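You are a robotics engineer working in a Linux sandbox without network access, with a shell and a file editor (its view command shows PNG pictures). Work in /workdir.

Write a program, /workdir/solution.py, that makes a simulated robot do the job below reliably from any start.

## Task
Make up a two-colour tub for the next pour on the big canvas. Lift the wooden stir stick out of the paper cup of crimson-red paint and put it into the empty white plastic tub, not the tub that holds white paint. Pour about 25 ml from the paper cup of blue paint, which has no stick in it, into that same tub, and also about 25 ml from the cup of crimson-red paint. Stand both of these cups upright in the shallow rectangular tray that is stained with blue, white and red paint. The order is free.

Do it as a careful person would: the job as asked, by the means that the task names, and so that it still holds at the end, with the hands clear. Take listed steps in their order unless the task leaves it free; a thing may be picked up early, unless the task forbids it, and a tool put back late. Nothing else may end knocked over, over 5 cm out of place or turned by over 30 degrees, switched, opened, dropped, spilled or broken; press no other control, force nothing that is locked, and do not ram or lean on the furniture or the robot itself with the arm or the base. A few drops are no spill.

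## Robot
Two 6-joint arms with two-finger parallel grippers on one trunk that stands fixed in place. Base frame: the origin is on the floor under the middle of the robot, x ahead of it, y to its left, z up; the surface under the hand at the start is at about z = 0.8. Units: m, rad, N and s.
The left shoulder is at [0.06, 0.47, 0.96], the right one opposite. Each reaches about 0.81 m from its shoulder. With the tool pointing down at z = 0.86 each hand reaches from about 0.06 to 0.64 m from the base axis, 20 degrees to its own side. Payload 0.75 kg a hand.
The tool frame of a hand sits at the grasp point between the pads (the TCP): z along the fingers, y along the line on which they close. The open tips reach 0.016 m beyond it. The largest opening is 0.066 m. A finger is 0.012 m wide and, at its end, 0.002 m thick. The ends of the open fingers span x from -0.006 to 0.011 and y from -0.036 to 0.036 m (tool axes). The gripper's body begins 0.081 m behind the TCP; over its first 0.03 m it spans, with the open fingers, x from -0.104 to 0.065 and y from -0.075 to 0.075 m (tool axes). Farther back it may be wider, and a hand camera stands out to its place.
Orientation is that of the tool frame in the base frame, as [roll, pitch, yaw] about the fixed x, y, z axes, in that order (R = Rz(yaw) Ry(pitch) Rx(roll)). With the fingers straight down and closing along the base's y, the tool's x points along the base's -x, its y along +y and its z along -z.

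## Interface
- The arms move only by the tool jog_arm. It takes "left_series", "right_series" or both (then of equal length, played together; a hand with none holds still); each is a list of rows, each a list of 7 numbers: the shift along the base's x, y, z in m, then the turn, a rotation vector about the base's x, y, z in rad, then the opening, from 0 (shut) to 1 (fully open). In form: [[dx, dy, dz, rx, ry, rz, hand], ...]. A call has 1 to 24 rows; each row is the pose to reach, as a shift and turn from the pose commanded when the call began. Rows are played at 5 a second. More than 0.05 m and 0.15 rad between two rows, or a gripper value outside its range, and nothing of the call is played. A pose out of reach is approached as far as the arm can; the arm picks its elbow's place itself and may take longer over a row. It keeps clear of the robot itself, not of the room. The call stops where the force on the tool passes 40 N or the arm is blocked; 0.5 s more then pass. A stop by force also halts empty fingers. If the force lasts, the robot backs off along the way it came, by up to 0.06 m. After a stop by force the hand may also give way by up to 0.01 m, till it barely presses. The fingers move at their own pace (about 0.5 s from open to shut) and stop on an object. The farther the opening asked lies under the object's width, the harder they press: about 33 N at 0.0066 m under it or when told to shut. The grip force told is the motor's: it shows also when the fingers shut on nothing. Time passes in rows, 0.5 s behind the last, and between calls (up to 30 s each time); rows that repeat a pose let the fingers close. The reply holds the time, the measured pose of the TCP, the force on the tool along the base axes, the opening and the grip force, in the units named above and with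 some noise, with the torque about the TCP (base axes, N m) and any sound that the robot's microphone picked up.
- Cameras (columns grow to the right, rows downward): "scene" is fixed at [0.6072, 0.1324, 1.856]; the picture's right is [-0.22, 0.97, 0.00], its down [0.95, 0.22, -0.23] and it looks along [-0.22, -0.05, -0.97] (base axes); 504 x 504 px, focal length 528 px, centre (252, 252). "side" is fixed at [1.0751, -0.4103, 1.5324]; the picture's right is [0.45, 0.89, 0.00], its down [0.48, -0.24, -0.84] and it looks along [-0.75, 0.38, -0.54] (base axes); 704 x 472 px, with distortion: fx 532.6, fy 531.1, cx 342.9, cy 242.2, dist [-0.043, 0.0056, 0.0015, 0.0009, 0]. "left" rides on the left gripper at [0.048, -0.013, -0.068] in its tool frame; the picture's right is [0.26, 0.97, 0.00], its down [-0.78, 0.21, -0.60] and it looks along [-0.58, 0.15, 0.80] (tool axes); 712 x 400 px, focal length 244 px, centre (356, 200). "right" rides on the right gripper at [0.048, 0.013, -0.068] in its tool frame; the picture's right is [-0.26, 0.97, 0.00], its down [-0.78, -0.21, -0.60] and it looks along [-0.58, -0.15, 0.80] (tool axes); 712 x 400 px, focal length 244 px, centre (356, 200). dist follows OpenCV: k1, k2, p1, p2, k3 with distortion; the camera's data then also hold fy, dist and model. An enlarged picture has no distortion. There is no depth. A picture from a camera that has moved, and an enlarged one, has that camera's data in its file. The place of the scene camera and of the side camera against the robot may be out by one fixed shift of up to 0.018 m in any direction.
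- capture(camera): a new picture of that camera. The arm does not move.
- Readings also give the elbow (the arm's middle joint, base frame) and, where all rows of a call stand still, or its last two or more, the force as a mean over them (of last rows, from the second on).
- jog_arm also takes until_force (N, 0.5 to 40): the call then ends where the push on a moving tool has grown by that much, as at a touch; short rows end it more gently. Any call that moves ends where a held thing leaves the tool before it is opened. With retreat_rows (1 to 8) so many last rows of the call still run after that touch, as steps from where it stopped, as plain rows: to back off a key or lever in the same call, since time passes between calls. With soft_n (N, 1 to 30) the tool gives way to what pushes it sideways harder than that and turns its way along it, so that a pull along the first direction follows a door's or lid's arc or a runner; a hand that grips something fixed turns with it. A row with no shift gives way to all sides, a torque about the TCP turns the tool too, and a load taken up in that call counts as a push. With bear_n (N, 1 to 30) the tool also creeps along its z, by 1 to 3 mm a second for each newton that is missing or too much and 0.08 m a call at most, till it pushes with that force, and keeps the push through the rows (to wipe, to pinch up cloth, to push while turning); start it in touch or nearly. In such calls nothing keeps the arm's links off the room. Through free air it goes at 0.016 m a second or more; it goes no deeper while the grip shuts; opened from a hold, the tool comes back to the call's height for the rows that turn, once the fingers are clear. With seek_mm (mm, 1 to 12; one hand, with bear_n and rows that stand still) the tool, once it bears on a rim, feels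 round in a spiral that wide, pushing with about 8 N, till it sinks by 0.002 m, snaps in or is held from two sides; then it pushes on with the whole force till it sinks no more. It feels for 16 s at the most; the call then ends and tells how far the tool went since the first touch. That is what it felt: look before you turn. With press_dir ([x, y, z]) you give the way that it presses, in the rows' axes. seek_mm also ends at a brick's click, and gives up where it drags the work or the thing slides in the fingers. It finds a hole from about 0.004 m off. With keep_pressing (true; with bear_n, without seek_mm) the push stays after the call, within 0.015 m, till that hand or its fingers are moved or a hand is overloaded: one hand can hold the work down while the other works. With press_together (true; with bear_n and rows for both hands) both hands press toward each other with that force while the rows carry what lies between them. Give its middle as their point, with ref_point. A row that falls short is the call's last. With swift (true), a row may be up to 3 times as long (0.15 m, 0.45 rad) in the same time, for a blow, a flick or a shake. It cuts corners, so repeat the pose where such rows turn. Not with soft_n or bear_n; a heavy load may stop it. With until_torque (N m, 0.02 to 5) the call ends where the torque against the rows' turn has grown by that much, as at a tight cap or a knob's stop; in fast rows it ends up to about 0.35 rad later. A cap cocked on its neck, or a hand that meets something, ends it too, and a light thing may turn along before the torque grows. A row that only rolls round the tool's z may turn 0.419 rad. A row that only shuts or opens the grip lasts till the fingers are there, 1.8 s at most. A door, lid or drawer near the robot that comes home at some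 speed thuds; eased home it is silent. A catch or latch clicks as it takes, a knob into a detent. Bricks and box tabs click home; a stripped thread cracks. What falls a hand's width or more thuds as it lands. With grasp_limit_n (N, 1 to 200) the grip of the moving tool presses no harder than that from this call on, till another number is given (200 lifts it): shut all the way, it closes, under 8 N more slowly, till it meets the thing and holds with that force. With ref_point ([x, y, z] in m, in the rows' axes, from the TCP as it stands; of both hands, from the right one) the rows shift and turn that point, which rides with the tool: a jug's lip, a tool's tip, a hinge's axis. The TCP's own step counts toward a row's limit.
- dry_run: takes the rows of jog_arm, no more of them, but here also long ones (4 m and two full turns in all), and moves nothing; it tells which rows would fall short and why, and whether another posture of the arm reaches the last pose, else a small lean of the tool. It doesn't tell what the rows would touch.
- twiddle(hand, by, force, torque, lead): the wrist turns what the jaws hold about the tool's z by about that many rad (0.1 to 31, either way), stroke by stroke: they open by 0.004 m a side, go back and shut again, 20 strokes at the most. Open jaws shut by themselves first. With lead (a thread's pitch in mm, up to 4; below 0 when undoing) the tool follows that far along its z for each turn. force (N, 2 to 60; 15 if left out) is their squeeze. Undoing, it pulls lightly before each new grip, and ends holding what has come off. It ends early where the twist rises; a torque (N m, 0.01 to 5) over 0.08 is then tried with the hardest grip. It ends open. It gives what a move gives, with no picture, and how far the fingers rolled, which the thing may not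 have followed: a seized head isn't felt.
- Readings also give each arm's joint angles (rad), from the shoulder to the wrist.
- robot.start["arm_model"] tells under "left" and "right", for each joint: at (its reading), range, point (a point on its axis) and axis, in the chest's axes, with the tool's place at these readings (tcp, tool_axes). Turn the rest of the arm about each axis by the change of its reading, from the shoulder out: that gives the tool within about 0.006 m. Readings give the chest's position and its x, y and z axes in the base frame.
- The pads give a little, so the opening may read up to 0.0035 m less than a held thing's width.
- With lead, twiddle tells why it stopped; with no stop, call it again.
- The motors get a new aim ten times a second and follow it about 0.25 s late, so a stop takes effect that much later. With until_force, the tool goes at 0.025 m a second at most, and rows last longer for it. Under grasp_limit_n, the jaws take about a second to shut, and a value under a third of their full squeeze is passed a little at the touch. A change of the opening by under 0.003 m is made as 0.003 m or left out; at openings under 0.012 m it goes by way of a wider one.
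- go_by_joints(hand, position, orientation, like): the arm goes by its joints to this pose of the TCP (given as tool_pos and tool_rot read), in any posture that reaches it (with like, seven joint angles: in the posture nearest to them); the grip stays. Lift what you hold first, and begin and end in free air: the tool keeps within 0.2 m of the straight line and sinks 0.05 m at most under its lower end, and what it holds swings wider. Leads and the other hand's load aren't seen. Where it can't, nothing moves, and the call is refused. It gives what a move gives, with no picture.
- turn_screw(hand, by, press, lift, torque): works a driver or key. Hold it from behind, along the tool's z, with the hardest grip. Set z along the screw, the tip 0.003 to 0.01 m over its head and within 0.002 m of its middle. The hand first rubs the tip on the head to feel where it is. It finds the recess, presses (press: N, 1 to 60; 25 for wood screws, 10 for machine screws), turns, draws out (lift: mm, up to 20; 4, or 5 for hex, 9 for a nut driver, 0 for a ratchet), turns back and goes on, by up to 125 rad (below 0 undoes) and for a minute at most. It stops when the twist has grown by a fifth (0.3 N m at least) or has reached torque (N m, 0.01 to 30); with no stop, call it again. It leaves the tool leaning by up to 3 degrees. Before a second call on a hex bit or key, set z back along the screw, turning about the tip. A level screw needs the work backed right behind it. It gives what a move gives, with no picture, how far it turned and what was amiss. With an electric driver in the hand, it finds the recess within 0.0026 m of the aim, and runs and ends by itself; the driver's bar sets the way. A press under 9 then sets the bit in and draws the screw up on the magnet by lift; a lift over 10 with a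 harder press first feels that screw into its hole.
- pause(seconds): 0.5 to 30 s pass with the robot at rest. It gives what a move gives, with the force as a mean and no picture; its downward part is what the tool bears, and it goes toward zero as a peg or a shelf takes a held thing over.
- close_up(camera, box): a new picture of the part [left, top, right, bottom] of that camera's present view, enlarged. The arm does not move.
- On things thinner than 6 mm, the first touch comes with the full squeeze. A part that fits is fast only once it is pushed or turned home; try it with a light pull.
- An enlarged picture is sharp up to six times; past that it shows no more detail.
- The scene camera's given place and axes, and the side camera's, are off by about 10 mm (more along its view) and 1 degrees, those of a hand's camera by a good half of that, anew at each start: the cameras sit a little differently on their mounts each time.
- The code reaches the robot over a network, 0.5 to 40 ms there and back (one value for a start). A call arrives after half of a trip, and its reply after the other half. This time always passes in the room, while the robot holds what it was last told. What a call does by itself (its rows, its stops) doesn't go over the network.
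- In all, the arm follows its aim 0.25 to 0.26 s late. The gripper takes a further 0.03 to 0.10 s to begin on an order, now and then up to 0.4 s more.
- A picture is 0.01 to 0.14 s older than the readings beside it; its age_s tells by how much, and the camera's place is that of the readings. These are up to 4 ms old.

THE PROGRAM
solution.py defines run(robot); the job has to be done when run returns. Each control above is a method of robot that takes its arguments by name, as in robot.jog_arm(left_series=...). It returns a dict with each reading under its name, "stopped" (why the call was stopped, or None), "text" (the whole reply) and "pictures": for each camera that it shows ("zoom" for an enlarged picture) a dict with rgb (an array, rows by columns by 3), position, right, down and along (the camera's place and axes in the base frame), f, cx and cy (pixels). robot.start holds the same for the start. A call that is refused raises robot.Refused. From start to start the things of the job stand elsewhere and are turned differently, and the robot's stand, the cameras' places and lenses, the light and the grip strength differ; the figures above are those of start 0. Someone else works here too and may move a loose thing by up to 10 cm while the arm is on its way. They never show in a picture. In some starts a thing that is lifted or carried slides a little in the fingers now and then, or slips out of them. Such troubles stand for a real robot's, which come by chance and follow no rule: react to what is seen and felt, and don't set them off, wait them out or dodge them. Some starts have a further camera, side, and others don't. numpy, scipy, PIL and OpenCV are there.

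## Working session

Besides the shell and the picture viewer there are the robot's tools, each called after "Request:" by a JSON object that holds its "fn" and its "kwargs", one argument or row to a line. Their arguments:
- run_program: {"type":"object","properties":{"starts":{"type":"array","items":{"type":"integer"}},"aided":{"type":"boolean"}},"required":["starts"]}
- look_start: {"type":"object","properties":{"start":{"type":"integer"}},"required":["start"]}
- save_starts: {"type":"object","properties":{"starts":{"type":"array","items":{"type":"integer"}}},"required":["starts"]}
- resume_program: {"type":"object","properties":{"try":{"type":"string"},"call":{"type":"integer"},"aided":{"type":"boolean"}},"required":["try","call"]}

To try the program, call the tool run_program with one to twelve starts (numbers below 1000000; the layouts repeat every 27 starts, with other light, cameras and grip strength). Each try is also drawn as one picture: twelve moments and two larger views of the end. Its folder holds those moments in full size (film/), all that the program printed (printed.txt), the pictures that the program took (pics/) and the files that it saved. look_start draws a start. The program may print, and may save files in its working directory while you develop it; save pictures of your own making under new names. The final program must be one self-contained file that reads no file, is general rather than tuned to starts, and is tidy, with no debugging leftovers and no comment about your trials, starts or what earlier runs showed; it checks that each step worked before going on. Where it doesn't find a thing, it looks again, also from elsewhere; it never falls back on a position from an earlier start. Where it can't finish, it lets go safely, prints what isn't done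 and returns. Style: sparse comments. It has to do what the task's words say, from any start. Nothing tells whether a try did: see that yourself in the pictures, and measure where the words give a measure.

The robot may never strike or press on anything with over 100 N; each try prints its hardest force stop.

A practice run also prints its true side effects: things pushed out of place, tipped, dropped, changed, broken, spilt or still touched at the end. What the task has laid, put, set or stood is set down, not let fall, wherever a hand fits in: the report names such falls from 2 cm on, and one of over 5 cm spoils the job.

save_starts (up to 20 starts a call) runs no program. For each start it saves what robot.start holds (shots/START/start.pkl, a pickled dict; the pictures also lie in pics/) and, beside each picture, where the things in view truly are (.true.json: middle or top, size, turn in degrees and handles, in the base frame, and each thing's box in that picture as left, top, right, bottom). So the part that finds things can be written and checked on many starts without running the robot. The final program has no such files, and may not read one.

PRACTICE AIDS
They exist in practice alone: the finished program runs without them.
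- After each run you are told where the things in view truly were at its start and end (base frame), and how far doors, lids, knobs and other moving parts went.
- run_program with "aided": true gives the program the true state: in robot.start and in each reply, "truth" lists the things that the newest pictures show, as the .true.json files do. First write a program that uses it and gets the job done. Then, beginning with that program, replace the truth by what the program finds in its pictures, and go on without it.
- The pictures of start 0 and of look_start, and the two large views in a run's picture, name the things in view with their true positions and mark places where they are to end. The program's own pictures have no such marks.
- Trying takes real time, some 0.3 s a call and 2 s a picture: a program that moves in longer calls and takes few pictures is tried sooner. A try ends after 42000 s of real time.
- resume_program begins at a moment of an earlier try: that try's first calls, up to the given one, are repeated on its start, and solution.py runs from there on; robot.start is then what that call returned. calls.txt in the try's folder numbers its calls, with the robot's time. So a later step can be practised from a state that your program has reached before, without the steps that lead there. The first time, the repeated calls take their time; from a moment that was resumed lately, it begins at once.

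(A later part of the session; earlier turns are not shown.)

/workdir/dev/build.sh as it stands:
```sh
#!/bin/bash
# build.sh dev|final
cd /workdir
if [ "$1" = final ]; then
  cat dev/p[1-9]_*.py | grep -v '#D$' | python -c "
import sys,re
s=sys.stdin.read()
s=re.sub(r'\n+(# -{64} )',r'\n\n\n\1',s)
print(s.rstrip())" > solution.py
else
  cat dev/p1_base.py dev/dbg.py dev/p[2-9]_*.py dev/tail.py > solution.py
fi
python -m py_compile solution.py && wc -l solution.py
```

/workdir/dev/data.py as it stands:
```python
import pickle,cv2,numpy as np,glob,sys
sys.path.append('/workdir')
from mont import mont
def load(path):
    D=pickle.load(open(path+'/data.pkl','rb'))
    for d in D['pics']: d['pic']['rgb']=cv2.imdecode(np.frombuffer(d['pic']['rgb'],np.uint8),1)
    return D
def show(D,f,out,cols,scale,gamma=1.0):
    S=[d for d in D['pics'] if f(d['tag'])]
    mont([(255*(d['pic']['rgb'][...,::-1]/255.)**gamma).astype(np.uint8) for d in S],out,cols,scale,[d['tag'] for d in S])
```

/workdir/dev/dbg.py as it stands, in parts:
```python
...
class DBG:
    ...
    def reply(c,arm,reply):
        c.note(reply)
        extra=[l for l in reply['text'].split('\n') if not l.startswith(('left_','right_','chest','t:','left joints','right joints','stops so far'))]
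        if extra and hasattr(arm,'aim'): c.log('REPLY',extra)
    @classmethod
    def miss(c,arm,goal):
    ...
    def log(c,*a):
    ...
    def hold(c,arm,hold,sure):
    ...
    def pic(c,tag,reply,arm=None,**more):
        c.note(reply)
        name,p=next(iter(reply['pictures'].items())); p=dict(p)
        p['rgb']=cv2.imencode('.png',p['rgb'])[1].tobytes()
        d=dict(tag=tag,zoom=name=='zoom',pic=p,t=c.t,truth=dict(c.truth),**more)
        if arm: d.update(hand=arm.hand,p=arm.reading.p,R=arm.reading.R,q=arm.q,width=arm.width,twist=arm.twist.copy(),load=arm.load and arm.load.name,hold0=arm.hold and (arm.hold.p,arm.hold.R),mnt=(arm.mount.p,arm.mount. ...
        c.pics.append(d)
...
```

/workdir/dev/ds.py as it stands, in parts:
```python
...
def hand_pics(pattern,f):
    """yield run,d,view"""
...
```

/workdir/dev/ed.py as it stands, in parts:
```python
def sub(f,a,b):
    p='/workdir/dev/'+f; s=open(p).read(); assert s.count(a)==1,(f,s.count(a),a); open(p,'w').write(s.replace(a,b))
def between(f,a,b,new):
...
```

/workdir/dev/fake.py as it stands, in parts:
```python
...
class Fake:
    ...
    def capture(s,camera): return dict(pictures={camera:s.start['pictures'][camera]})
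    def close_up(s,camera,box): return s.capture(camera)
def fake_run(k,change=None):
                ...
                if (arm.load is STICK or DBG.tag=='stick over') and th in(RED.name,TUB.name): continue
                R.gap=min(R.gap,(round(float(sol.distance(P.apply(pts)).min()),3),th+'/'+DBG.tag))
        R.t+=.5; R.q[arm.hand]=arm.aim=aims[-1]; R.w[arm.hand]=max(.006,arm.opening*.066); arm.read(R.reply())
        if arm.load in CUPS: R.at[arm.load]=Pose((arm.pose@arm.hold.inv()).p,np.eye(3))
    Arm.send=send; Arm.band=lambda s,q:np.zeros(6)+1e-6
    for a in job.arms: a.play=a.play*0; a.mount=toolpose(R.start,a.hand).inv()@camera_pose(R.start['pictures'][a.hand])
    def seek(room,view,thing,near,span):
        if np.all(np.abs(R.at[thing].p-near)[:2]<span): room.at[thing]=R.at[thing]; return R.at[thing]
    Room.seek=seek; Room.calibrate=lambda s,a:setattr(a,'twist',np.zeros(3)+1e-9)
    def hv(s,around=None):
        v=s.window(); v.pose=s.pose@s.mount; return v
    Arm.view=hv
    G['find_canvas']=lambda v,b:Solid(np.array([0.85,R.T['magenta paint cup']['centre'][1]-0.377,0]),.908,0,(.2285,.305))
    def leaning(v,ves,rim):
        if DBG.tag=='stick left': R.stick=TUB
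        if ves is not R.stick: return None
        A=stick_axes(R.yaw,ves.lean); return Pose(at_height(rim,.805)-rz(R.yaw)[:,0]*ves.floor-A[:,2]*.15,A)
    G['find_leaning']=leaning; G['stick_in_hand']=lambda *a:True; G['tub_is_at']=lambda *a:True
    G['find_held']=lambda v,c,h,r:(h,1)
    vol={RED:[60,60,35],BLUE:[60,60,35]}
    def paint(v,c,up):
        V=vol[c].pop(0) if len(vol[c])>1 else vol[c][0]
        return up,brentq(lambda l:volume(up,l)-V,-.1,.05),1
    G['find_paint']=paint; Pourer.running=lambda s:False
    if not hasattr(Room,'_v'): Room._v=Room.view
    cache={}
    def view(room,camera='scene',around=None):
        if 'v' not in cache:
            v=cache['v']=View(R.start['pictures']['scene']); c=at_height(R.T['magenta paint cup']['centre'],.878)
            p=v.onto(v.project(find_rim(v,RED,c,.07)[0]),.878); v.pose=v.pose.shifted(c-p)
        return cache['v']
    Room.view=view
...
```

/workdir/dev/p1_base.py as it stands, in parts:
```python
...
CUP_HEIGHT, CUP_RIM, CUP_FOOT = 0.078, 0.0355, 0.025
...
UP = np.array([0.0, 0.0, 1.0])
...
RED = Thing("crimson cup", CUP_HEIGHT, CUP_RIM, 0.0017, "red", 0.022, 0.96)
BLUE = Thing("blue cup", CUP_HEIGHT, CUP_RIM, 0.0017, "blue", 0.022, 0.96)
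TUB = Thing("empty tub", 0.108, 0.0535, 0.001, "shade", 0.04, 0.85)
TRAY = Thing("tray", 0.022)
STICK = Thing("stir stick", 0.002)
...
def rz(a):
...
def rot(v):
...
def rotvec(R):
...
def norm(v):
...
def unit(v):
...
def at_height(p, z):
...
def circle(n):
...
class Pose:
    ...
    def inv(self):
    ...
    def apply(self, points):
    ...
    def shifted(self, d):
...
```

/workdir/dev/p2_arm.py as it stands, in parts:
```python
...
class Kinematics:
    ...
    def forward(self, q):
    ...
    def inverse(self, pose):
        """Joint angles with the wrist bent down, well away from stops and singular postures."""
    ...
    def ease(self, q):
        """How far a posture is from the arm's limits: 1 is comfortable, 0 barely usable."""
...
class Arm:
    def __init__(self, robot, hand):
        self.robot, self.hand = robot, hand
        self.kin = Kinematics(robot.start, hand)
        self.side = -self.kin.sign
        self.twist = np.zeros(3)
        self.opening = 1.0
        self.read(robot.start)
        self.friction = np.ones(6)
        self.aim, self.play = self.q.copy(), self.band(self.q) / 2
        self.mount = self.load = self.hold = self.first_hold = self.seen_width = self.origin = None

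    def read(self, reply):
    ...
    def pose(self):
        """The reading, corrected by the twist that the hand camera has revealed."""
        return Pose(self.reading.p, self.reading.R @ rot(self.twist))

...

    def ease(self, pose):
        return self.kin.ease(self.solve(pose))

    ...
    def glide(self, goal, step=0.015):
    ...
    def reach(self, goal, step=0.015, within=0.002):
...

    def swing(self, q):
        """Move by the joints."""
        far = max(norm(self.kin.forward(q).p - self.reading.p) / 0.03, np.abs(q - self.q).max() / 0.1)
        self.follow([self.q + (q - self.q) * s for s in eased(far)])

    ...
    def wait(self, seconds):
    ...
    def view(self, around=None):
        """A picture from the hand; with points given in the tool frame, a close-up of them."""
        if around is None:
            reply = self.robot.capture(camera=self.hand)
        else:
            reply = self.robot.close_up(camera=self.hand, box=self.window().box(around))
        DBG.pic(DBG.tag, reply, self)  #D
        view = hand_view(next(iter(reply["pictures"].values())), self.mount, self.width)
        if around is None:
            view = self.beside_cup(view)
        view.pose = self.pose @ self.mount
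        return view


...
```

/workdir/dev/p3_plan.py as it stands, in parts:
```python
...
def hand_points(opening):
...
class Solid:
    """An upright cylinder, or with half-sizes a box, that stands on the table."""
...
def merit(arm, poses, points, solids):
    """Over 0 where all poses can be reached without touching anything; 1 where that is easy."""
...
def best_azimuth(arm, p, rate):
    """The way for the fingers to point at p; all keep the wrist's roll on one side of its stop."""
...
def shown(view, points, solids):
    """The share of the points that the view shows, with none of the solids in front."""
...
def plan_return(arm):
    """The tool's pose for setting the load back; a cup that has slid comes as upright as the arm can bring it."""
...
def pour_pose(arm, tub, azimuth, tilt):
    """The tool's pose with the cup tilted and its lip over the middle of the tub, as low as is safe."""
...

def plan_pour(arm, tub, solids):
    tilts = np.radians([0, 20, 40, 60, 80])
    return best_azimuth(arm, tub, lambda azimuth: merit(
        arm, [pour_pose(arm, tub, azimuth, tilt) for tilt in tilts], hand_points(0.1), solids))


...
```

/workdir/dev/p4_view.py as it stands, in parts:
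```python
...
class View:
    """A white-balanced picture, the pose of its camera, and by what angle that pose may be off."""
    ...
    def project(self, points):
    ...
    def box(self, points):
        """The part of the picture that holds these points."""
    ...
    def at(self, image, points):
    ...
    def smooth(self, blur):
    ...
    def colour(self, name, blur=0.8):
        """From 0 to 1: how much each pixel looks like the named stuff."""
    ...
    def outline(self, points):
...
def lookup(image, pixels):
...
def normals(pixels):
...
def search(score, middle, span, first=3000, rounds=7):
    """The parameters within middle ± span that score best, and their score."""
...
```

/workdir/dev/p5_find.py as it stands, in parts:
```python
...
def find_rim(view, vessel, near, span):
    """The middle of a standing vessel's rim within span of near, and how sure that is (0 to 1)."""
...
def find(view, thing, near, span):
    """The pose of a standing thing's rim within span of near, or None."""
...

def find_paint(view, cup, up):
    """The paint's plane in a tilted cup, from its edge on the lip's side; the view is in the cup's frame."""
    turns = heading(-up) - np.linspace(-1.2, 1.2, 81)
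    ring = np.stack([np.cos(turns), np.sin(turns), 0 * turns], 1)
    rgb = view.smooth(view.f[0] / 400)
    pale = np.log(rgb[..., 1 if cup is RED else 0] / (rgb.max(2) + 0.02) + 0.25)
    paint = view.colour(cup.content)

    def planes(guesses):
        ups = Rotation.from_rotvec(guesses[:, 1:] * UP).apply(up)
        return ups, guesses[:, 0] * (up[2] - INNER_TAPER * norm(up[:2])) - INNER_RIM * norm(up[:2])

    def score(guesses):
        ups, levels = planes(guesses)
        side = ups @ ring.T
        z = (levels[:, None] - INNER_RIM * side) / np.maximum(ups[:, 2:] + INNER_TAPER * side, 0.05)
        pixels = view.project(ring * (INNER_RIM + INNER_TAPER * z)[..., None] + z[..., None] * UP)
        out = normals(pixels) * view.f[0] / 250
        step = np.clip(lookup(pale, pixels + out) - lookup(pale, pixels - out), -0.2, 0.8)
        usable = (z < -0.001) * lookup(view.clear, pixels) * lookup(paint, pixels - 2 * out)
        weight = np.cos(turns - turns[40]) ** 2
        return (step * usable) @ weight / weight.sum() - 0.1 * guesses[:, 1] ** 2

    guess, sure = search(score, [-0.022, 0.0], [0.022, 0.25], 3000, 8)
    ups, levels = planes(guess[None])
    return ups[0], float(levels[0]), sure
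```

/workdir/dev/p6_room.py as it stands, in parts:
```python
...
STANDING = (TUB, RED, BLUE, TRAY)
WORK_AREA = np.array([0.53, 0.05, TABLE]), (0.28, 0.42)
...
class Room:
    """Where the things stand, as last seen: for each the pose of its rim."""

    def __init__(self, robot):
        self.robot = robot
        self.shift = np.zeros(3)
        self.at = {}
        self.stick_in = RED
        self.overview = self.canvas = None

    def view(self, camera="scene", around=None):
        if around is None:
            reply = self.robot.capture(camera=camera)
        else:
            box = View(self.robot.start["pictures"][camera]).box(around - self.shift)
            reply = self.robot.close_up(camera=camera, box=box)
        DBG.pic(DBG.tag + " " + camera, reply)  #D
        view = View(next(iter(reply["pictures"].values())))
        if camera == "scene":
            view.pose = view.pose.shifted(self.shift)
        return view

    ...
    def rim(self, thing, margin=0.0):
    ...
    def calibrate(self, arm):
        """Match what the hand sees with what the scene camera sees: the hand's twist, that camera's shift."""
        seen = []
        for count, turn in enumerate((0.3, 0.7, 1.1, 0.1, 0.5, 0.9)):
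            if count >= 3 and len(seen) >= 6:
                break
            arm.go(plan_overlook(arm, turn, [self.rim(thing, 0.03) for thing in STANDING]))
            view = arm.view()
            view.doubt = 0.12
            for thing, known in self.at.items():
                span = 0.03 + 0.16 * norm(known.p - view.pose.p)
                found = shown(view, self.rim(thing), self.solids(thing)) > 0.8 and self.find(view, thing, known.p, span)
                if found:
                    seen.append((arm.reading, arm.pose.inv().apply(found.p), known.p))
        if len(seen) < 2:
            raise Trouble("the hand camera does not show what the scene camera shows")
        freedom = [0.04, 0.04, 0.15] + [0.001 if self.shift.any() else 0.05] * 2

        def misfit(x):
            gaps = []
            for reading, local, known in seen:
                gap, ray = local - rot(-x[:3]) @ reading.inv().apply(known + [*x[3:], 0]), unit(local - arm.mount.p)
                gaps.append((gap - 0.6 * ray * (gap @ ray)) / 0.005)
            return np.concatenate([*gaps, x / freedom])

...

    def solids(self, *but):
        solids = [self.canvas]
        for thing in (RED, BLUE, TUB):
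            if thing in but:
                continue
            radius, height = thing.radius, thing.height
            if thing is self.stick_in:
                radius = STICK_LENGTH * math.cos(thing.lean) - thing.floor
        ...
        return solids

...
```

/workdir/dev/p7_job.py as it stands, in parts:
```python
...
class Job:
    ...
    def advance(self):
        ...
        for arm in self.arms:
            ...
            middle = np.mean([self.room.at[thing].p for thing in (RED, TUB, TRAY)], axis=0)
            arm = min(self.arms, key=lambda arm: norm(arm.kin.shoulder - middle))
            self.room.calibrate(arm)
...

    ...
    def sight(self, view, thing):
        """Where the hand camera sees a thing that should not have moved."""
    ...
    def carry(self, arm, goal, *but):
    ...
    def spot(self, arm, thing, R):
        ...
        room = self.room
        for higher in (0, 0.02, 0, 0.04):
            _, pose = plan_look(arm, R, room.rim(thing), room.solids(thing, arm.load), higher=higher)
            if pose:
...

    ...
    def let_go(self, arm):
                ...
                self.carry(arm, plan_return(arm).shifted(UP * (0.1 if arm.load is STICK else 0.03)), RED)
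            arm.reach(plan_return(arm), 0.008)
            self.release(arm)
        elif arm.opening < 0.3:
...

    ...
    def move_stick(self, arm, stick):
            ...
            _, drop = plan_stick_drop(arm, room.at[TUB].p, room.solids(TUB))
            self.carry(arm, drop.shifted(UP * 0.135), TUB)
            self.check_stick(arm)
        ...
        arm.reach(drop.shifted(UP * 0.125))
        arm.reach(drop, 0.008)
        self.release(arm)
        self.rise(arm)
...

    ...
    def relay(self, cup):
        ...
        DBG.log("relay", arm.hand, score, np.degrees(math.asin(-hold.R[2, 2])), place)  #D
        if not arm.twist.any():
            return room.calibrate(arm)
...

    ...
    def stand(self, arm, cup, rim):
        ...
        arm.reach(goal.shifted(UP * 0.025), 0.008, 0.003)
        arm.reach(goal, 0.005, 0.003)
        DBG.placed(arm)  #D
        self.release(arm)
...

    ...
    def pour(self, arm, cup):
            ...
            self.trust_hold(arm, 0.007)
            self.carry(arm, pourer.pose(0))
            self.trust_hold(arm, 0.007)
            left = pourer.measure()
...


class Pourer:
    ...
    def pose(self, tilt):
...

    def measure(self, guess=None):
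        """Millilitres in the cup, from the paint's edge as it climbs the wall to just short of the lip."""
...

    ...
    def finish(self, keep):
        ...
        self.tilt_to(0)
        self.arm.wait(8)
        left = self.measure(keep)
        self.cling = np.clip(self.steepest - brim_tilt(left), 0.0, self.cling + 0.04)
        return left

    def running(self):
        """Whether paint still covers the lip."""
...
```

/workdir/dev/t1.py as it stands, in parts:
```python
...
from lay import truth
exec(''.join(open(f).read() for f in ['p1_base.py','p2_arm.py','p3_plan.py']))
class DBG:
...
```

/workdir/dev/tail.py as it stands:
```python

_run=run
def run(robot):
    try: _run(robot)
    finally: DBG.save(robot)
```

View /workdir/m1.png

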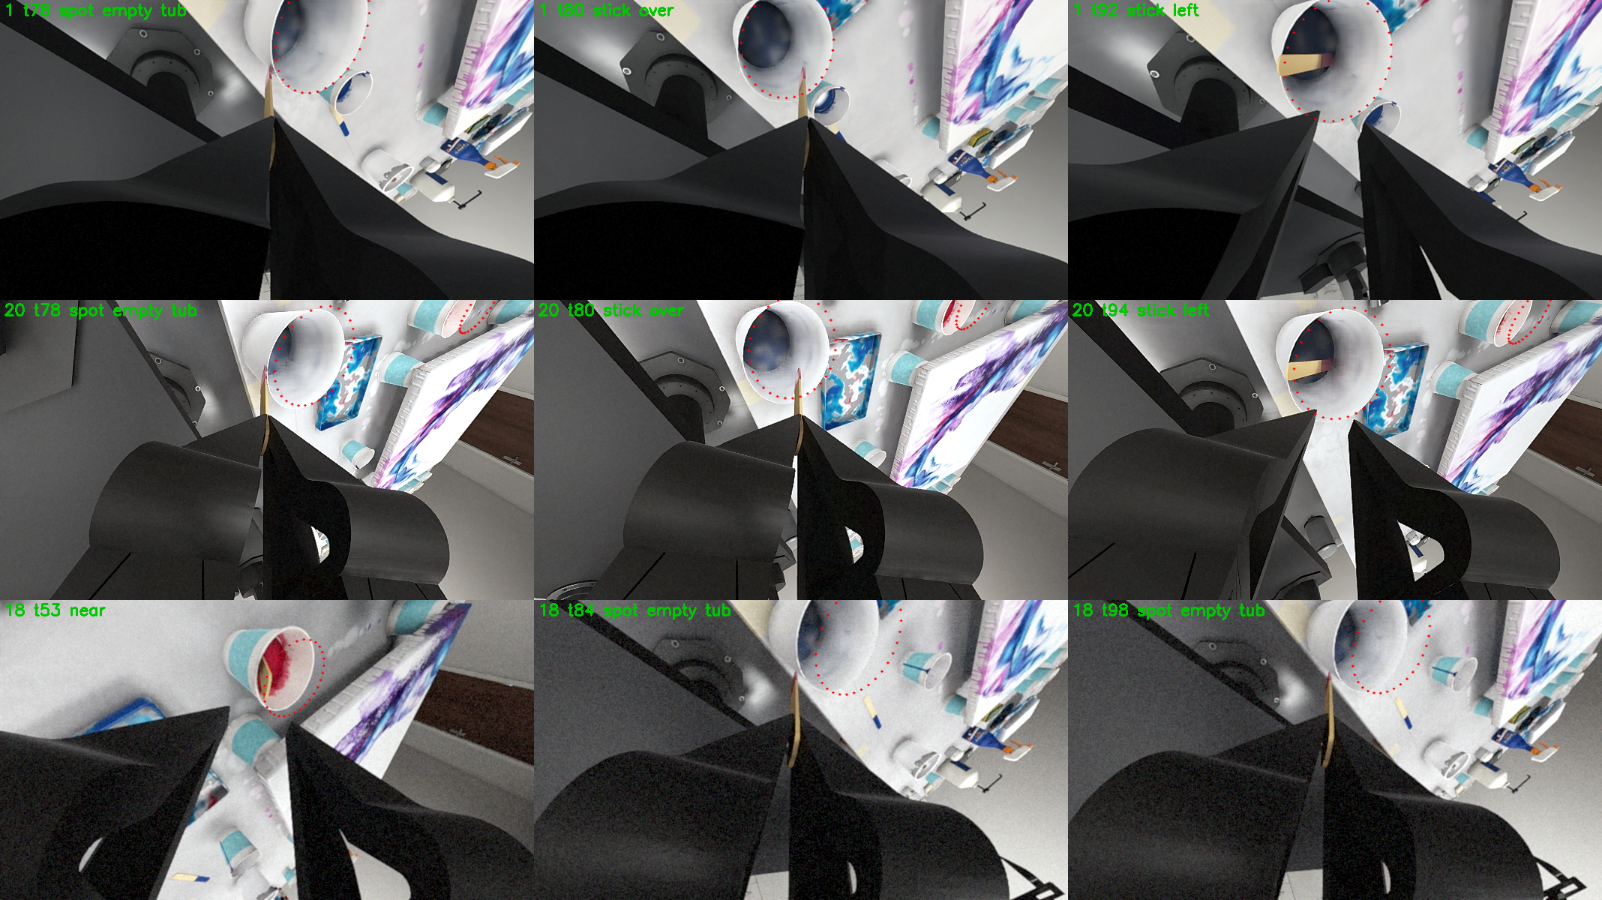

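```bash
cd /workdir; cat > dev/t_cal.py <<'E'
from ds import *
from multiprocessing import Pool
NM={RED:'magenta paint cup',BLUE:'blue paint cup',TUB:'used mixing tub',TRAY:'drip tray'}
def one(run):
    S=[]; n=0; st=None; cnt={}
    for r,d,v in hand_pics(run,lambda t:True):
        if 'hand' not in d or d['zoom'] or d['tag'].startswith('pour'): continue
        key=(d['hand'],d['tag'],d['load']); cnt[key]=cnt.get(key,0)+1
        if cnt[key]>6: continue
        v.doubt=.12
        for th,nm in NM.items():
            T=d['truth'].get(nm)
            if not T or th.name==d['load'] or T.get('tilt',0)>2: continue
            p=at_height(T['centre'],T['centre'][2]+th.height/2)
            ring=p+circle(24)*(th.radius or .1)
            if (p-v.pose.p)@v.pose.R[:,2]<.05 or v.at(v.clear,ring[None]).mean()<.8 or norm(p-v.pose.p)>.5: continue
            if th is TRAY: continue
            m,s=find_rim(v,th,p,.02+.13*norm(p-v.pose.p))
            if s>.7: S.append(dict(hand=d['hand'],tag=d['tag'],t=d['t'],q=d['q'],load=d['load'],twist=d['twist'],tool=(d['p'],d['R']),mnt=d['mount'].p,local=d['tool'].inv().apply(m),true=p,name=nm))
    return run,S
if __name__=='__main__':
    pickle.dump(dict(Pool(2).map(one,sorted(glob.glob('runs/023_*')+glob.glob('runs/025_*')+glob.glob('runs/024_*')),1)),open('dev/sight.pkl','wb'))
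E
time python dev/t_cal.py
cat > dev/t_cal2.py <<'E'
from env import *
D=pickle.load(open('dev/sight.pkl','rb'))
for run,S0 in D.items():
  st=load(run)['start']
  for h in('left','right'):
    S=[s for s in S0 if s['hand']==h]
    if len(S)<12: continue
    K=Kinematics(st,h)
    def res(x,mode):
        o=[]
        for s in S:
            T=Pose(*s['tool'])
            if mode==0: P=Pose(T.p,T.R@rot(s['twist']))
            elif mode==1: P=Pose(T.p+x[3:],T.R@rot(x[:3]))
            else: P=T@K.forward(s['q']).inv()@K.forward(s['q']+x)
            g=s['local']-P.inv().apply(s['true']); ray=unit(s['local']-s['mnt']); o.append((g-.6*ray*(g@ray))/.003)
        return np.concatenate([*o,x/([.1]*3+[.01]*3 if mode==1 else .08)])
    out=[]
    for mode in(0,1,2):
        x=least_squares(res,np.zeros(6),args=(mode,),loss='soft_l1',x_scale=.01).x
        e=np.median(np.linalg.norm(res(x,mode)[:-6].reshape(-1,3),axis=1))*3
        out.append('%.1f'%e+('' if mode==0 else ' '+str(np.round(np.degrees(x[:3]) if mode==1 else np.degrees(x)).astype(int))+(str(np.round(x[3:]*1e3).astype(int)) if mode==1 else '')))
    print(run[5:].replace('start',''),h[0],len(S),np.degrees(S[-1]['twist']).round().astype(int),' | '.join(out))
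E
python dev/t_cal2.py
```

```text
023_10 l 12 [-1  1 -1] 6.8 | 4.1 [-2  1  0][ 3  4 -2] | 3.7 [-1  0  0  2  1  0]
023_12 l 21 [ 0  1 -1] 4.6 | 3.1 [ 0  1 -1][1 0 1] | 1.8 [ 0  0  0  1 -1  0]
023_2 l 17 [-1  0 -2] 4.8 | 2.5 [-2  0 -2][ 2  2 -4] | 2.8 [-1  1 -1  1  1  1]
023_6 l 23 [ 0 -1  2] 8.3 | 3.3 [ 2 -1  3][ 3  0 -9] | 2.1 [ 1  0  0 -3 -1 -1]
023_8 l 19 [1 1 2] 6.6 | 4.1 [0 0 3][-3 -2  3] | 2.4 [-1  0  0  1  0 -3]
025_1 l 26 [ 0  0 -2] 12.0 | 3.7 [ 1 -2 -1][ 7 -1 -6] | 2.8 [ 1  0  1 -2 -2  1]
025_17 l 25 [-1  1 -2] 7.9 | 4.5 [-1  0 -2][ 0  4 -3] | 3.1 [-1  1 -1  1  2  2]
025_18 l 24 [ 0 -2 -3] 12.5 | 5.1 [ 2 -1 -1][ 8 -3  8] | 3.6 [ 2  0  1 -4 -3  4]
025_19 l 19 [ 0  1 -4] 4.3 | 3.6 [ 0  1 -4][1 0 1] | 1.9 [-1  0  0  2  0  3]
025_20 l 16 [ 0 -1 -1] 5.5 | 3.0 [ 0 -1 -1][ 5  0 -3] | 1.6 [ 1  1 -1 -1  0  2]
025_21 l 19 [ 1 -1 -1] 4.8 | 3.0 [ 1 -1 -1][ 1 -3  3] | 4.6 [ 0  0  0  0 -1  0]
real	2m4.820s
user	3m49.143s
sys	0m4.373s
```

```bash
cd /workdir; cat > dev/t_cal3.py <<'E'
from ds import *
from multiprocessing import Pool
def one(run):
    room=None; out={}; st=load(run)['start']; started=set()
    for r,d,v in hand_pics(run,lambda t:True):
        if 'hand' not in d:
            if not d['zoom'] and v.clear.shape==(504,504) or room is None:
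                if room is None: room=Room(None); room.canvas=Solid(np.array([5,5,0]),.9)
                last=v; fresh=True
            continue
        if d['twist'].any() or d['zoom']: continue
        if fresh:
            fresh=False
            for th in STANDING: room.seek(last,th,*WORK_AREA)
        v.doubt=.12
        if len({id(0)}) and sum(1 for s in out.get(d['hand'],[]))>14: continue
        for th,known in room.at.items():
            found=shown(v,room.rim(th),room.solids(th))>.8 and room.find(v,th,known.p,.03+.16*norm(known.p-v.pose.p))
            if found: out.setdefault(d['hand'],[]).append(dict(q=d['q'],tool=(d['p'],d['R']),local=d['tool'].inv().apply(found.p),known=known.p,mnt=d['mount'].p))
    return run,out
if __name__=='__main__':
    pickle.dump(dict(Pool(2).map(one,[r for r in sorted(glob.glob('runs/023_*')+glob.glob('runs/025_*')) if r!='runs/023_start1'],1)),open('dev/cal.pkl','wb'))
E
time python dev/t_cal3.py
cat > dev/t_cal4.py <<'E'
from env import *
D=pickle.load(open('dev/sight.pkl','rb')); C=pickle.load(open('dev/cal.pkl','rb'))
def gaps(S,f,key,sd):
    o=[]
    for s in S:
        g=s['local']-f(s['q']).inv().apply(s[key]); ray=unit(s['local']-s['mnt']); o.append((g-.6*ray*(g@ray))/sd)
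    return np.array(o)
def robust(g): return (g/(1+(g**2).sum(1,keepdims=True)/4)**.25).ravel()
tot=[]
for run in C:
    st=load(run)['start']; K=Kinematics(st,'left'); S=[s for s in D[run] if s['hand']=='left']
    x=least_squares(lambda x:np.r_[robust(gaps(S,lambda q:K.forward(q+x),'true',.003)),x/np.radians([1.5,1,1,3,3,3])],np.zeros(6),x_scale=.01).x
    qs=[d['q'] for d in load(run)['pics'] if d.get('hand')=='left' and d['tag'].startswith(('shut','stand','pour'))]
    models={'none':(lambda y,q:K.forward(q),[1]),
     'twist':(lambda y,q:Pose(K.forward(q).p+[*y[3:],0],K.forward(q).R@rot(y[:3])),[.04,.04,.1,.03,.03]),
     'joint':(lambda y,q:K.forward(q+y[:6]).shifted([*y[6:],0]),[.025,.012,.015,.04,.035,.05,.025,.025]),
     'joint2':(lambda y,q:K.forward(q+y[:6]).shifted([*y[6:],0]),[.025,.006,.008,.04,.035,.05,.025,.025])}
    row=[]
    for n,(f,sd) in models.items():
        y=least_squares(lambda y:np.r_[robust(gaps(C[run]['left'],lambda q:f(y,q),'known',.005)),y/sd],np.zeros(len(sd)),x_scale=.01).x
        er=[(np.degrees(norm(rotvec(f(y,q).R@K.forward(q+x).R.T)[:2])),(f(y,q).p[2]-K.forward(q+x).p[2])*1e3) for q in qs]
        row.append(np.sqrt(np.mean(np.square(er),0)))
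    tot.append(row); print(run[5:],len(C[run]['left']),np.degrees(x).round(1),np.round(row,1).tolist())
    if 'right' in C[run]:
        K=Kinematics(st,'right'); f,sd=models['joint']
        y=least_squares(lambda y:np.r_[robust(gaps(C[run]['right'],lambda q:f(y,q),'known',.005)),y/sd],np.zeros(len(sd)),x_scale=.01).x
        print('    right',len(C[run]['right']),np.degrees(y[:6]).round(1),(y[6:]*1e3).round())
print(np.sqrt(np.mean(np.square(tot),0)))
E
python dev/t_cal4.py
```

```text
023_start10 6 [-1.1  0.2 -0.1  2.   1.1 -0.3] [[2.3, 4.2], [0.7, 4.2], [0.6, 1.7], [0.6, 1.5]]
023_start12 8 [-0.3 -0.1  0.1  0.6 -0.5  0.1] [[0.7, 1.0], [0.9, 1.0], [0.5, 2.1], [0.4, 1.2]]
023_start2 8 [-0.8  0.5 -0.4  1.1  1.2  1.6] [[2.3, 2.3], [0.8, 2.3], [0.4, 0.6], [0.4, 1.3]]
    right 8 [ 0.5 -0.3  0.   0.3  1.5  1. ] [-3. -8.]
023_start6 8 [ 1.   0.5  0.2 -3.1 -1.2 -1.3] [[3.3, 9.6], [2.5, 9.6], [1.4, 4.9], [1.3, 5.5]]
    right 5 [-0.4 -0.3 -0.2  2.5 -0.2  1.3] [13. -6.]
023_start8 8 [-0.4 -0.  -0.1  1.3  0.3 -3.2] [[2.2, 2.9], [0.8, 2.9], [1.2, 0.7], [1.2, 0.6]]
025_start1 8 [ 1.1  0.3  0.6 -2.5 -1.4  1.5] [[2.8, 10.7], [2.6, 10.7], [1.0, 7.3], [1.0, 7.5]]
    right 5 [-0.   0.7  0.7 -5.2  0.7 -0.7] [-0. -2.]
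025_start17 9 [-1.   0.4 -0.4  1.5  1.3  1.5] [[2.4, 3.1], [1.1, 3.1], [0.7, 0.9], [0.7, 1.4]]
    right 6 [-0.3 -0.1  0.  -0.6 -0.2 -1. ] [-8. -9.]
025_start18 7 [ 1.7 -0.3  0.4 -3.7 -2.2  4.1] [[4.6, 8.4], [3.9, 8.4], [1.0, 1.3], [1.0, 1.1]]
    right 4 [-0.1  0.2  0.2 -1.6 -0.2 -1. ] [16.  8.]
025_start19 8 [-0.7  0.2 -0.   1.7 -0.3  3.1] [[2.7, 2.1], [1.1, 2.1], [0.4, 1.7], [0.4, 1.7]]
    right 6 [ 0.3  0.1 -0.1 -1.1 -1.5 -0.6] [-5. 23.]
025_start20 6 [ 0.5  0.3 -0.3 -1.2 -0.5  1.6] [[1.6, 3.0], [0.9, 3.0], [0.3, 0.9], [0.3, 1.0]]
    right 6 [-0.1 -0.   0.1  1.8  0.9  1.7] [5. 2.]
025_start21 9 [ 0.4 -0.2  0.  -0.4 -0.2  0.6] [[0.5, 0.8], [0.7, 0.8], [0.7, 3.2], [0.6, 1.9]]
    right 5 [-0.1 -0.1 -0.2 -0.2 -0.5 -0.5] [13.  3.]
[[2.54 5.51]
 [1.77 5.51]
 [0.82 3.04]
 [0.79 3.06]]
real	2m6.734s
user	3m59.885s
sys	0m3.263s
```

```bash
cd /workdir; cp -r dev /tmp/dev_bak1; cat > dev/a.py <<'E'
from ed import *
import re
f='p2_arm.py'
sub(f,'        self.twist = np.zeros(3)\n','        self.offsets, self.shift = np.zeros(6), np.zeros(3)\n')
between(f,'''        """The reading, corrected by the twist''','    def ease(self, pose)','''        """The reading, corrected by the joints' offsets and shifted to where the scene camera sees things."""
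        error = self.kin.forward(self.q).inv() @ self.kin.forward(self.q + self.offsets)
        return (self.reading @ error).shifted(self.shift)

    @property
    def shoulder(self):
        return self.kin.shoulder + self.shift

    def solve(self, pose):
        q = self.kin.inverse(pose.shifted(-self.shift))
        return None if q is None else q - self.offsets

''')
sub(f,'''    def swing(self, q):''','''    def put(self, goal):
        """Lower the load to goal, or till it sinks no more."""
        try:
            self.glide(goal, 0.005)
            for _ in range(3):
                height = self.pose.p[2]
                if height < goal.p[2] + 0.002:
                    break
                self.glide(Pose(at_height(self.pose.p, goal.p[2]), self.pose.R))
                if self.pose.p[2] > height - 0.001:
                    break
        except Trouble:
            if norm(self.pose.p - goal.p) > 0.012:
                raise
        DBG.miss(self, goal)  #D

    def swing(self, q):''')
for f in('p3_plan.py','p6_room.py','p7_job.py'):
    p='/workdir/dev/'+f; s=open(p).read(); open(p,'w').write(s.replace('arm.kin.shoulder','arm.shoulder'))
f='p3_plan.py'
sub(f,'''def plan_pour(arm, tub, solids):
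    tilts = np.radians([0, 20, 40, 60, 80])
    return best_azimuth(arm, tub, lambda azimuth: merit(
        arm, [pour_pose(arm, tub, azimuth, tilt) for tilt in tilts], hand_points(0.1), solids))
''','''def gauge_pose(arm, tub, azimuth):
    """The tool's pose with the cup upright and the hand camera looking past it at the whole of the tub's floor."""
    camera = arm.hold.apply(arm.mount.p) * [1, 1, 0]
    cup = UP * (0.028 + CUP_HEIGHT) + [-0.02, arm.side * 0.035, 0] - camera
    return Pose(tub, rz(azimuth)) @ arm.hold.shifted(cup)


def plan_pour(arm, tub, solids):
    def rate(azimuth):
        poses = [pour_pose(arm, tub, azimuth, tilt) for tilt in np.radians([0, 20, 40, 60, 80])]
        return merit(arm, [*poses, gauge_pose(arm, tub, azimuth)], hand_points(0.1), solids)

    return best_azimuth(arm, tub, rate)
''')
f='p6_room.py'
sub(f,'        self.shift = np.zeros(3)\n','')
sub(f,'box(around - self.shift)','box(around)')
between(f,'        view = View(next(iter(reply["pictures"].values())))','    def close_up','''        return View(next(iter(reply["pictures"].values())))

''')
sub(f,'''"""Where the things stand, as last seen: for each the pose of its rim."""''','''"""Where the things stand in the scene camera's reckoning, as last seen: for each the pose of its rim."""''')
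sub(f,'''the hand's twist, that camera's shift."""''','''the joints' offsets, that camera's shift."""''')
sub(f,'seen.append((arm.reading, arm.pose.inv().apply(found.p), known.p))','seen.append((arm.q, arm.pose.inv().apply(found.p), known.p))')
between(f,'        freedom = [0.04','    def solids(self','''        freedom = [0.025, 0.008, 0.01, 0.04, 0.035, 0.05, 0.025, 0.025]

        def misfit(x):
            gaps = []
            for q, local, known in seen:
                gap = local - arm.kin.forward(q + x[:6]).inv().apply(known - [*x[6:], 0])
                ray = unit(local - arm.mount.p)
                gap = (gap - 0.6 * ray * (gap @ ray)) / 0.005
                gaps.append(gap / (1 + gap @ gap / 4) ** 0.25)
            return np.concatenate([*gaps, x / freedom])

        x = least_squares(misfit, np.zeros(8), x_scale=0.01).x
        DBG.log("calibrated", np.degrees(x[:6]).round(1), x[6:], (misfit(x)[:-8].reshape(-1, 3) * 5).round().astype(int).tolist())  #D
        arm.offsets, arm.shift = x[:6], np.array([*x[6:], 0])

''')
f='p7_job.py'
sub(f,'not arm.twist.any()','not arm.offsets.any()')
sub(f,'''        for higher in (0, 0.02, 0, 0.04):
''','''        for higher in np.array([0, 0.02, 0, 0.04]) + 0.045 * (arm.load is STICK):
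''')
sub(f,'self.carry(arm, drop.shifted(UP * 0.135), TUB)','self.carry(arm, drop.shifted(UP * 0.135))')
sub(f,'''        arm.reach(drop, 0.008)
''','''        arm.reach(drop.shifted(UP * 0.02), 0.008, 0.003)
        arm.put(drop)
''')
sub(f,'            arm.reach(plan_return(arm), 0.008)\n','            arm.put(plan_return(arm))\n')
sub(f,'        arm.reach(goal, 0.005, 0.003)\n','        arm.put(goal)\n')
sub(f,'''            self.carry(arm, pourer.pose(0))
''','''            self.carry(arm, gauge_pose(arm, tub, azimuth))
            pourer.gauge()
''')
sub(f,'''        self.arm.wait(8)
        left = self.measure(keep)
''','''        self.arm.wait(8)
        self.gauge()
        self.arm.wait(10)
        self.gauge()
        left = self.measure(keep)
''')
sub(f,'''    def measure(self, guess=None):''','''    def gauge(self):
        """The height of the paint in the tub, always seen from the same pose."""
        arm = self.arm
        arm.glide(self.pose(0))
        arm.reach(gauge_pose(arm, self.tub, self.azimuth))
        floor = self.tub + circle(24) * 0.055 - UP * TUB.height
        DBG.tag, tag = "gauge", DBG.tag  #D
        view = arm.view(arm.pose.inv().apply(floor))
        arm.view()  #D
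        DBG.tag = tag  #D
        middle, sure = find_pool(view, self.tub)
        DBG.log("pool", (middle - self.tub) * 1000, sure)  #D
        arm.glide(self.pose(0))
        return middle[2]

    def measure(self, guess=None):''')
f='p5_find.py'
sub(f,'''def find_paint(view, cup, up):''','''def pool_radius(depth):
    """The tub's inner radius so far under its rim."""
    return 0.0525 - 0.101 * depth


def find_pool(view, rim):
    """The middle of the paint's surface in the tub, or of its dark floor, from the size of its outline."""
    scale = view.scale(rim - UP * TUB.height)
    clear = cv2.erode(view.clear - view.colour("wood"), np.ones((9, 9), np.uint8))

    def middles(guesses):
        flat = rim + guesses * [1, 1, 0] - UP * (TUB.height - 0.008)
        return flat + (view.pose.p - flat) * guesses[:, 2:] / (view.pose.p[2] - flat[:, 2:])

    def scorer(blur):
        light = np.sqrt(view.smooth(blur)[..., 1])

        def score(guesses):
            middle = middles(guesses)
            pixels = view.project(middle[:, None] + circle(180)[::-1] * pool_radius(rim[2] - middle[:, 2:, None]))
            out = normals(pixels) * blur
            step = lookup(light, pixels + out) - lookup(light, pixels - out)
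            return (np.tanh(step / 0.15) * lookup(clear, pixels)).mean(1)
        return score

    guess, _ = search(scorer(0.002 * scale), np.zeros(3), [0.025, 0.025, 0.016], 4000)
    guess, sure = search(scorer(0.0005 * scale), guess, [0.002, 0.002, 0.005], 2000, 12)
    return middles(guess[None])[0], sure


def find_paint(view, cup, up):''')
f='dbg.py'
sub(f,'p=arm.reading.p,R=arm.reading.R,q=arm.q,width=arm.width,twist=arm.twist.copy()','p=arm.pose.p,R=arm.pose.R,q=arm.q,width=arm.width,twist=np.zeros(3),shift=arm.shift,offsets=arm.offsets')
sub(f,'''        if extra and hasattr''','''        F=reply.get(arm.hand+'_contact_force')
        if F is not None and norm(F)>24: c.log('FORCE',np.round(F),c.tag,arm.q.round(2))
        if extra and hasattr''')
f='fake.py'
sub(f,"setattr(a,'twist',np.zeros(3)+1e-9)","setattr(a,'offsets',np.zeros(6)+1e-9)")
sub(f,"Pourer.running=lambda s:False","Pourer.running=lambda s:False; G['find_pool']=lambda v,r:(r,1)")
E
python dev/a.py; grep -n "twist\b\|\.shift\b" dev/p[1-7]_*.py; time bash dev/fk.sh "range(27)" 400 | awk '{print $1,$2,$4,$5,$6,$NF, gsub(/TROUBLE/,"")}' | tr '\n' ';'
```

```text
dev/p2_arm.py:58:        self.offsets, self.shift = np.zeros(6), np.zeros(3)
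dev/p2_arm.py:76:        return (self.reading @ error).shifted(self.shift)
dev/p2_arm.py:80:        return self.kin.shoulder + self.shift
dev/p2_arm.py:83:        q = self.kin.inverse(pose.shifted(-self.shift))
dev/p3_plan.py:167:    nearest part; across a long chord the squeeze would twist the cup out of true.
dev/p6_room.py:119:        arm.offsets, arm.shift = x[:6], np.array([*x[6:], 0])
0 t318 0.006 (0.055, 'airbrush/spot 0.86|Done. 0;1 t351 0.006 (0.013, 'blue 0.97|Done. 0;2 t352 0.006 (0.13, 'white 0.98|Done. 0;3 t323 0.006 (0.017, 'upturned 0.98|Done. 0;4 t348 0.006 (0.017, 'upturned 0.95|Done. 0;5 t378 0.005 (0.038, 'airbrush/shut') 0.98|Done. 0;6 t354 0.006 (0.099, 'blue 0.98|Done. 0;7 t318 0.006 (0.017, 'upturned 0.96|Done. 0;8 t316 0.006 (0.017, 'upturned 0.97|Done. 0;9 t320 0.006 (0.017, 'upturned 0.95|Done. 0;10 t317 0.006 (0.057, 'airbrush/spot 0.95|Done. 0;11 t318 0.008 (0.056, 'airbrush/spot 0.94|Done. 0;12 t320 0.006 (0.055, 'airbrush/spot 0.95|Done. 0;13 t320 0.006 (0.066, 'airbrush/spot 0.97|Done. 0;14 t319 0.008 (0.049, 'airbrush/spot 0.91|Done. 0;15 t316 0.006 (0.061, 'airbrush/spot 0.95|Done. 0;16 t312 0.008 (0.052, 'airbrush/spot 0.93|Done. 0;17 t351 0.006 (0.017, 'upturned 0.98|Done. 0;18 t349 0.006 (0.017, 'upturned 0.97|Done. 0;19 t356 0.006 (0.013, 'blue 0.98|Done. 0;20 t348 0.008 (0.049, 'airbrush/spot 0.93|Done. 0;21 t351 0.006 (0.013, 'blue 0.97|Done. 0;22 t319 0.008 (0.012, 'upturned 0.98|Done. 0;23 t346 0.006 (0.023, 'blue 0.98|Done. 0;24 t382 0.008 (0.018, 'blue 0.97|Done. 0;25 t356 0.006 (0.13, 'white 0.98|Done. 0;26 t353 0.005 (0.099, 'blue 0.99|Done. 0;
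real	2m47.794s
user	2m45.397s
sys	0m1.373s
```

```bash
cd /workdir; bash dev/build.sh dev
```

```text
1817 solution.py
```

Request:
{"fn": "run_program", "kwargs": {
  "starts": [17,18,20],
  "aided": true
}}

```text
start 17: the program ran to its end; ended at 499 s after 220 calls; force stops 0; side effects: none; picture: runs/026_start17/film.png
truly, at the start (base frame, m): magenta stir stick middle [0.675, 0.238, 0.867], turned 148.0 degrees; used mixing tub middle [0.337, 0.086, 0.854], turned 82.0 degrees; blue paint cup middle [0.463, -0.092, 0.839], turned 125.0 degrees; drip tray middle [0.52, 0.15, 0.811], turned 90.0 degrees; magenta paint cup middle [0.693, 0.227, 0.839], turned 90.0 degrees; airbrush trigger middle [0.512, 0.315, 0.811], slid to -0.0 (shut 0.0, open 0.003); airbrush middle [0.522, 0.342, 0.808], turned 179.0 degrees; blue stir stick middle [0.39, -0.15, 0.801], turned 90.0 degrees; upturned paper cup middle [0.654, 0.122, 0.839], turned -50.0 degrees
truly, at the end (base frame, m): magenta stir stick middle [0.333, 0.095, 0.861], turned 128.0 degrees; used mixing tub middle [0.337, 0.086, 0.854], turned 82.0 degrees; blue paint cup middle [0.535, 0.106, 0.843], turned 173.0 degrees; drip tray middle [0.52, 0.15, 0.811], turned 90.0 degrees; magenta paint cup middle [0.512, 0.191, 0.843], turned 70.0 degrees; white paint tub middle [0.43, -0.45, 0.854], turned 90.0 degrees; white paint bottle cap middle [0.368, -0.87, 0.951], turned 130.0 degrees; white paint bottle middle [0.368, -0.87, 0.878], turned 130.0 degrees
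truly, parts that move: airbrush trigger slides from 0 (shut) to 3 (open) mm: -0 at the start, -0 to -0 on the way, -0 at the end
blue cup: 24.6 ml poured
crimson cup: 22.6 ml poured
Done.

start 18: the program ran to its end; ended at 641 s after 267 calls; force stops 0; side effects: none; picture: runs/026_start18/film.png
truly, at the start (base frame, m): magenta stir stick middle [0.675, 0.239, 0.867], turned 148.0 degrees; used mixing tub middle [0.337, 0.147, 0.854], turned 101.0 degrees; blue paint cup middle [0.514, -0.099, 0.839], turned -102.0 degrees; drip tray middle [0.52, 0.15, 0.811], turned 90.0 degrees; magenta paint cup middle [0.693, 0.227, 0.839], turned 90.0 degrees; blue stir stick middle [0.39, -0.15, 0.801], turned 90.0 degrees; airbrush trigger middle [0.512, 0.315, 0.811], slid to -0.0 (shut 0.0, open 0.003); airbrush middle [0.522, 0.342, 0.808], turned 179.0 degrees; upturned paper cup middle [0.654, 0.122, 0.839], turned -50.0 degrees
truly, at the end (base frame, m): magenta stir stick middle [0.327, 0.151, 0.861], turned 130.0 degrees; used mixing tub middle [0.337, 0.147, 0.854], turned 101.0 degrees; blue paint cup middle [0.531, 0.102, 0.843], turned -54.0 degrees; drip tray middle [0.52, 0.15, 0.811], turned 90.0 degrees; magenta paint cup middle [0.512, 0.19, 0.843], turned 82.0 degrees; white stir stick middle [0.427, -0.441, 0.861], turned 109.0 degrees; white paint tub middle [0.43, -0.45, 0.854], turned 90.0 degrees; white paint bottle cap middle [0.368, -0.87, 0.951], turned 130.0 degrees; white paint bottle middle [0.368, -0.87, 0.878], turned 130.0 degrees
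truly, parts that move: airbrush trigger slides from 0 (shut) to 3 (open) mm: -0 at the start, -0 to -0 on the way, -0 at the end
blue cup: 25.9 ml poured
crimson cup: 14.6 ml poured
crimson cup: 33.6 ml poured
Done.

start 20: the program ran to its end; ended at 721 s after 299 calls; force stops 0; side effects: none; picture: runs/026_start20/film.png
truly, at the start (base frame, m): magenta stir stick middle [0.675, 0.288, 0.867], turned 148.0 degrees; used mixing tub middle [0.341, 0.32, 0.854], turned -177.0 degrees; blue paint cup middle [0.548, -0.039, 0.839], turned 7.0 degrees; drip tray middle [0.504, 0.185, 0.811], turned -98.0 degrees; magenta paint cup middle [0.693, 0.277, 0.839], turned 90.0 degrees; white stir stick middle [0.427, -0.391, 0.861], turned 109.0 degrees; white paint tub middle [0.43, -0.4, 0.854], turned 90.0 degrees; airbrush middle [0.522, 0.392, 0.808], turned 179.0 degrees; white paint bottle cap middle [0.368, -0.82, 0.951], turned 130.0 degrees
truly, at the end (base frame, m): magenta stir stick middle [0.335, 0.327, 0.861], turned 143.0 degrees; used mixing tub middle [0.341, 0.32, 0.854], turned -177.0 degrees; blue paint cup middle [0.514, 0.133, 0.843], turned 27.0 degrees; drip tray middle [0.506, 0.183, 0.811], turned -98.0 degrees; magenta paint cup middle [0.531, 0.226, 0.843], turned 57.0 degrees; white paint bottle cap middle [0.368, -0.82, 0.951], turned 130.0 degrees; white stir stick middle [0.427, -0.391, 0.861], turned 109.0 degrees; white paint tub middle [0.43, -0.4, 0.854], turned 90.0 degrees; white paint bottle middle [0.368, -0.82, 0.878], turned 130.0 degrees; turquoise paint bottle cap middle [0.38, -0.902, 0.951], turned 116.0 degrees; airbrush middle [0.522, 0.392, 0.808], turned 179.0 degrees
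truly, parts that move: airbrush trigger slides from 0 (shut) to 3 (open) mm: -0 at the start, -0 to -0 on the way, -0 at the end
there is no room to set the blue cup down
there is no room to set the blue cup down
blue cup: 26.7 ml poured
crimson cup: 11.9 ml poured
crimson cup: 20.6 ml poured
crimson cup: 27.8 ml poured
Done.
```

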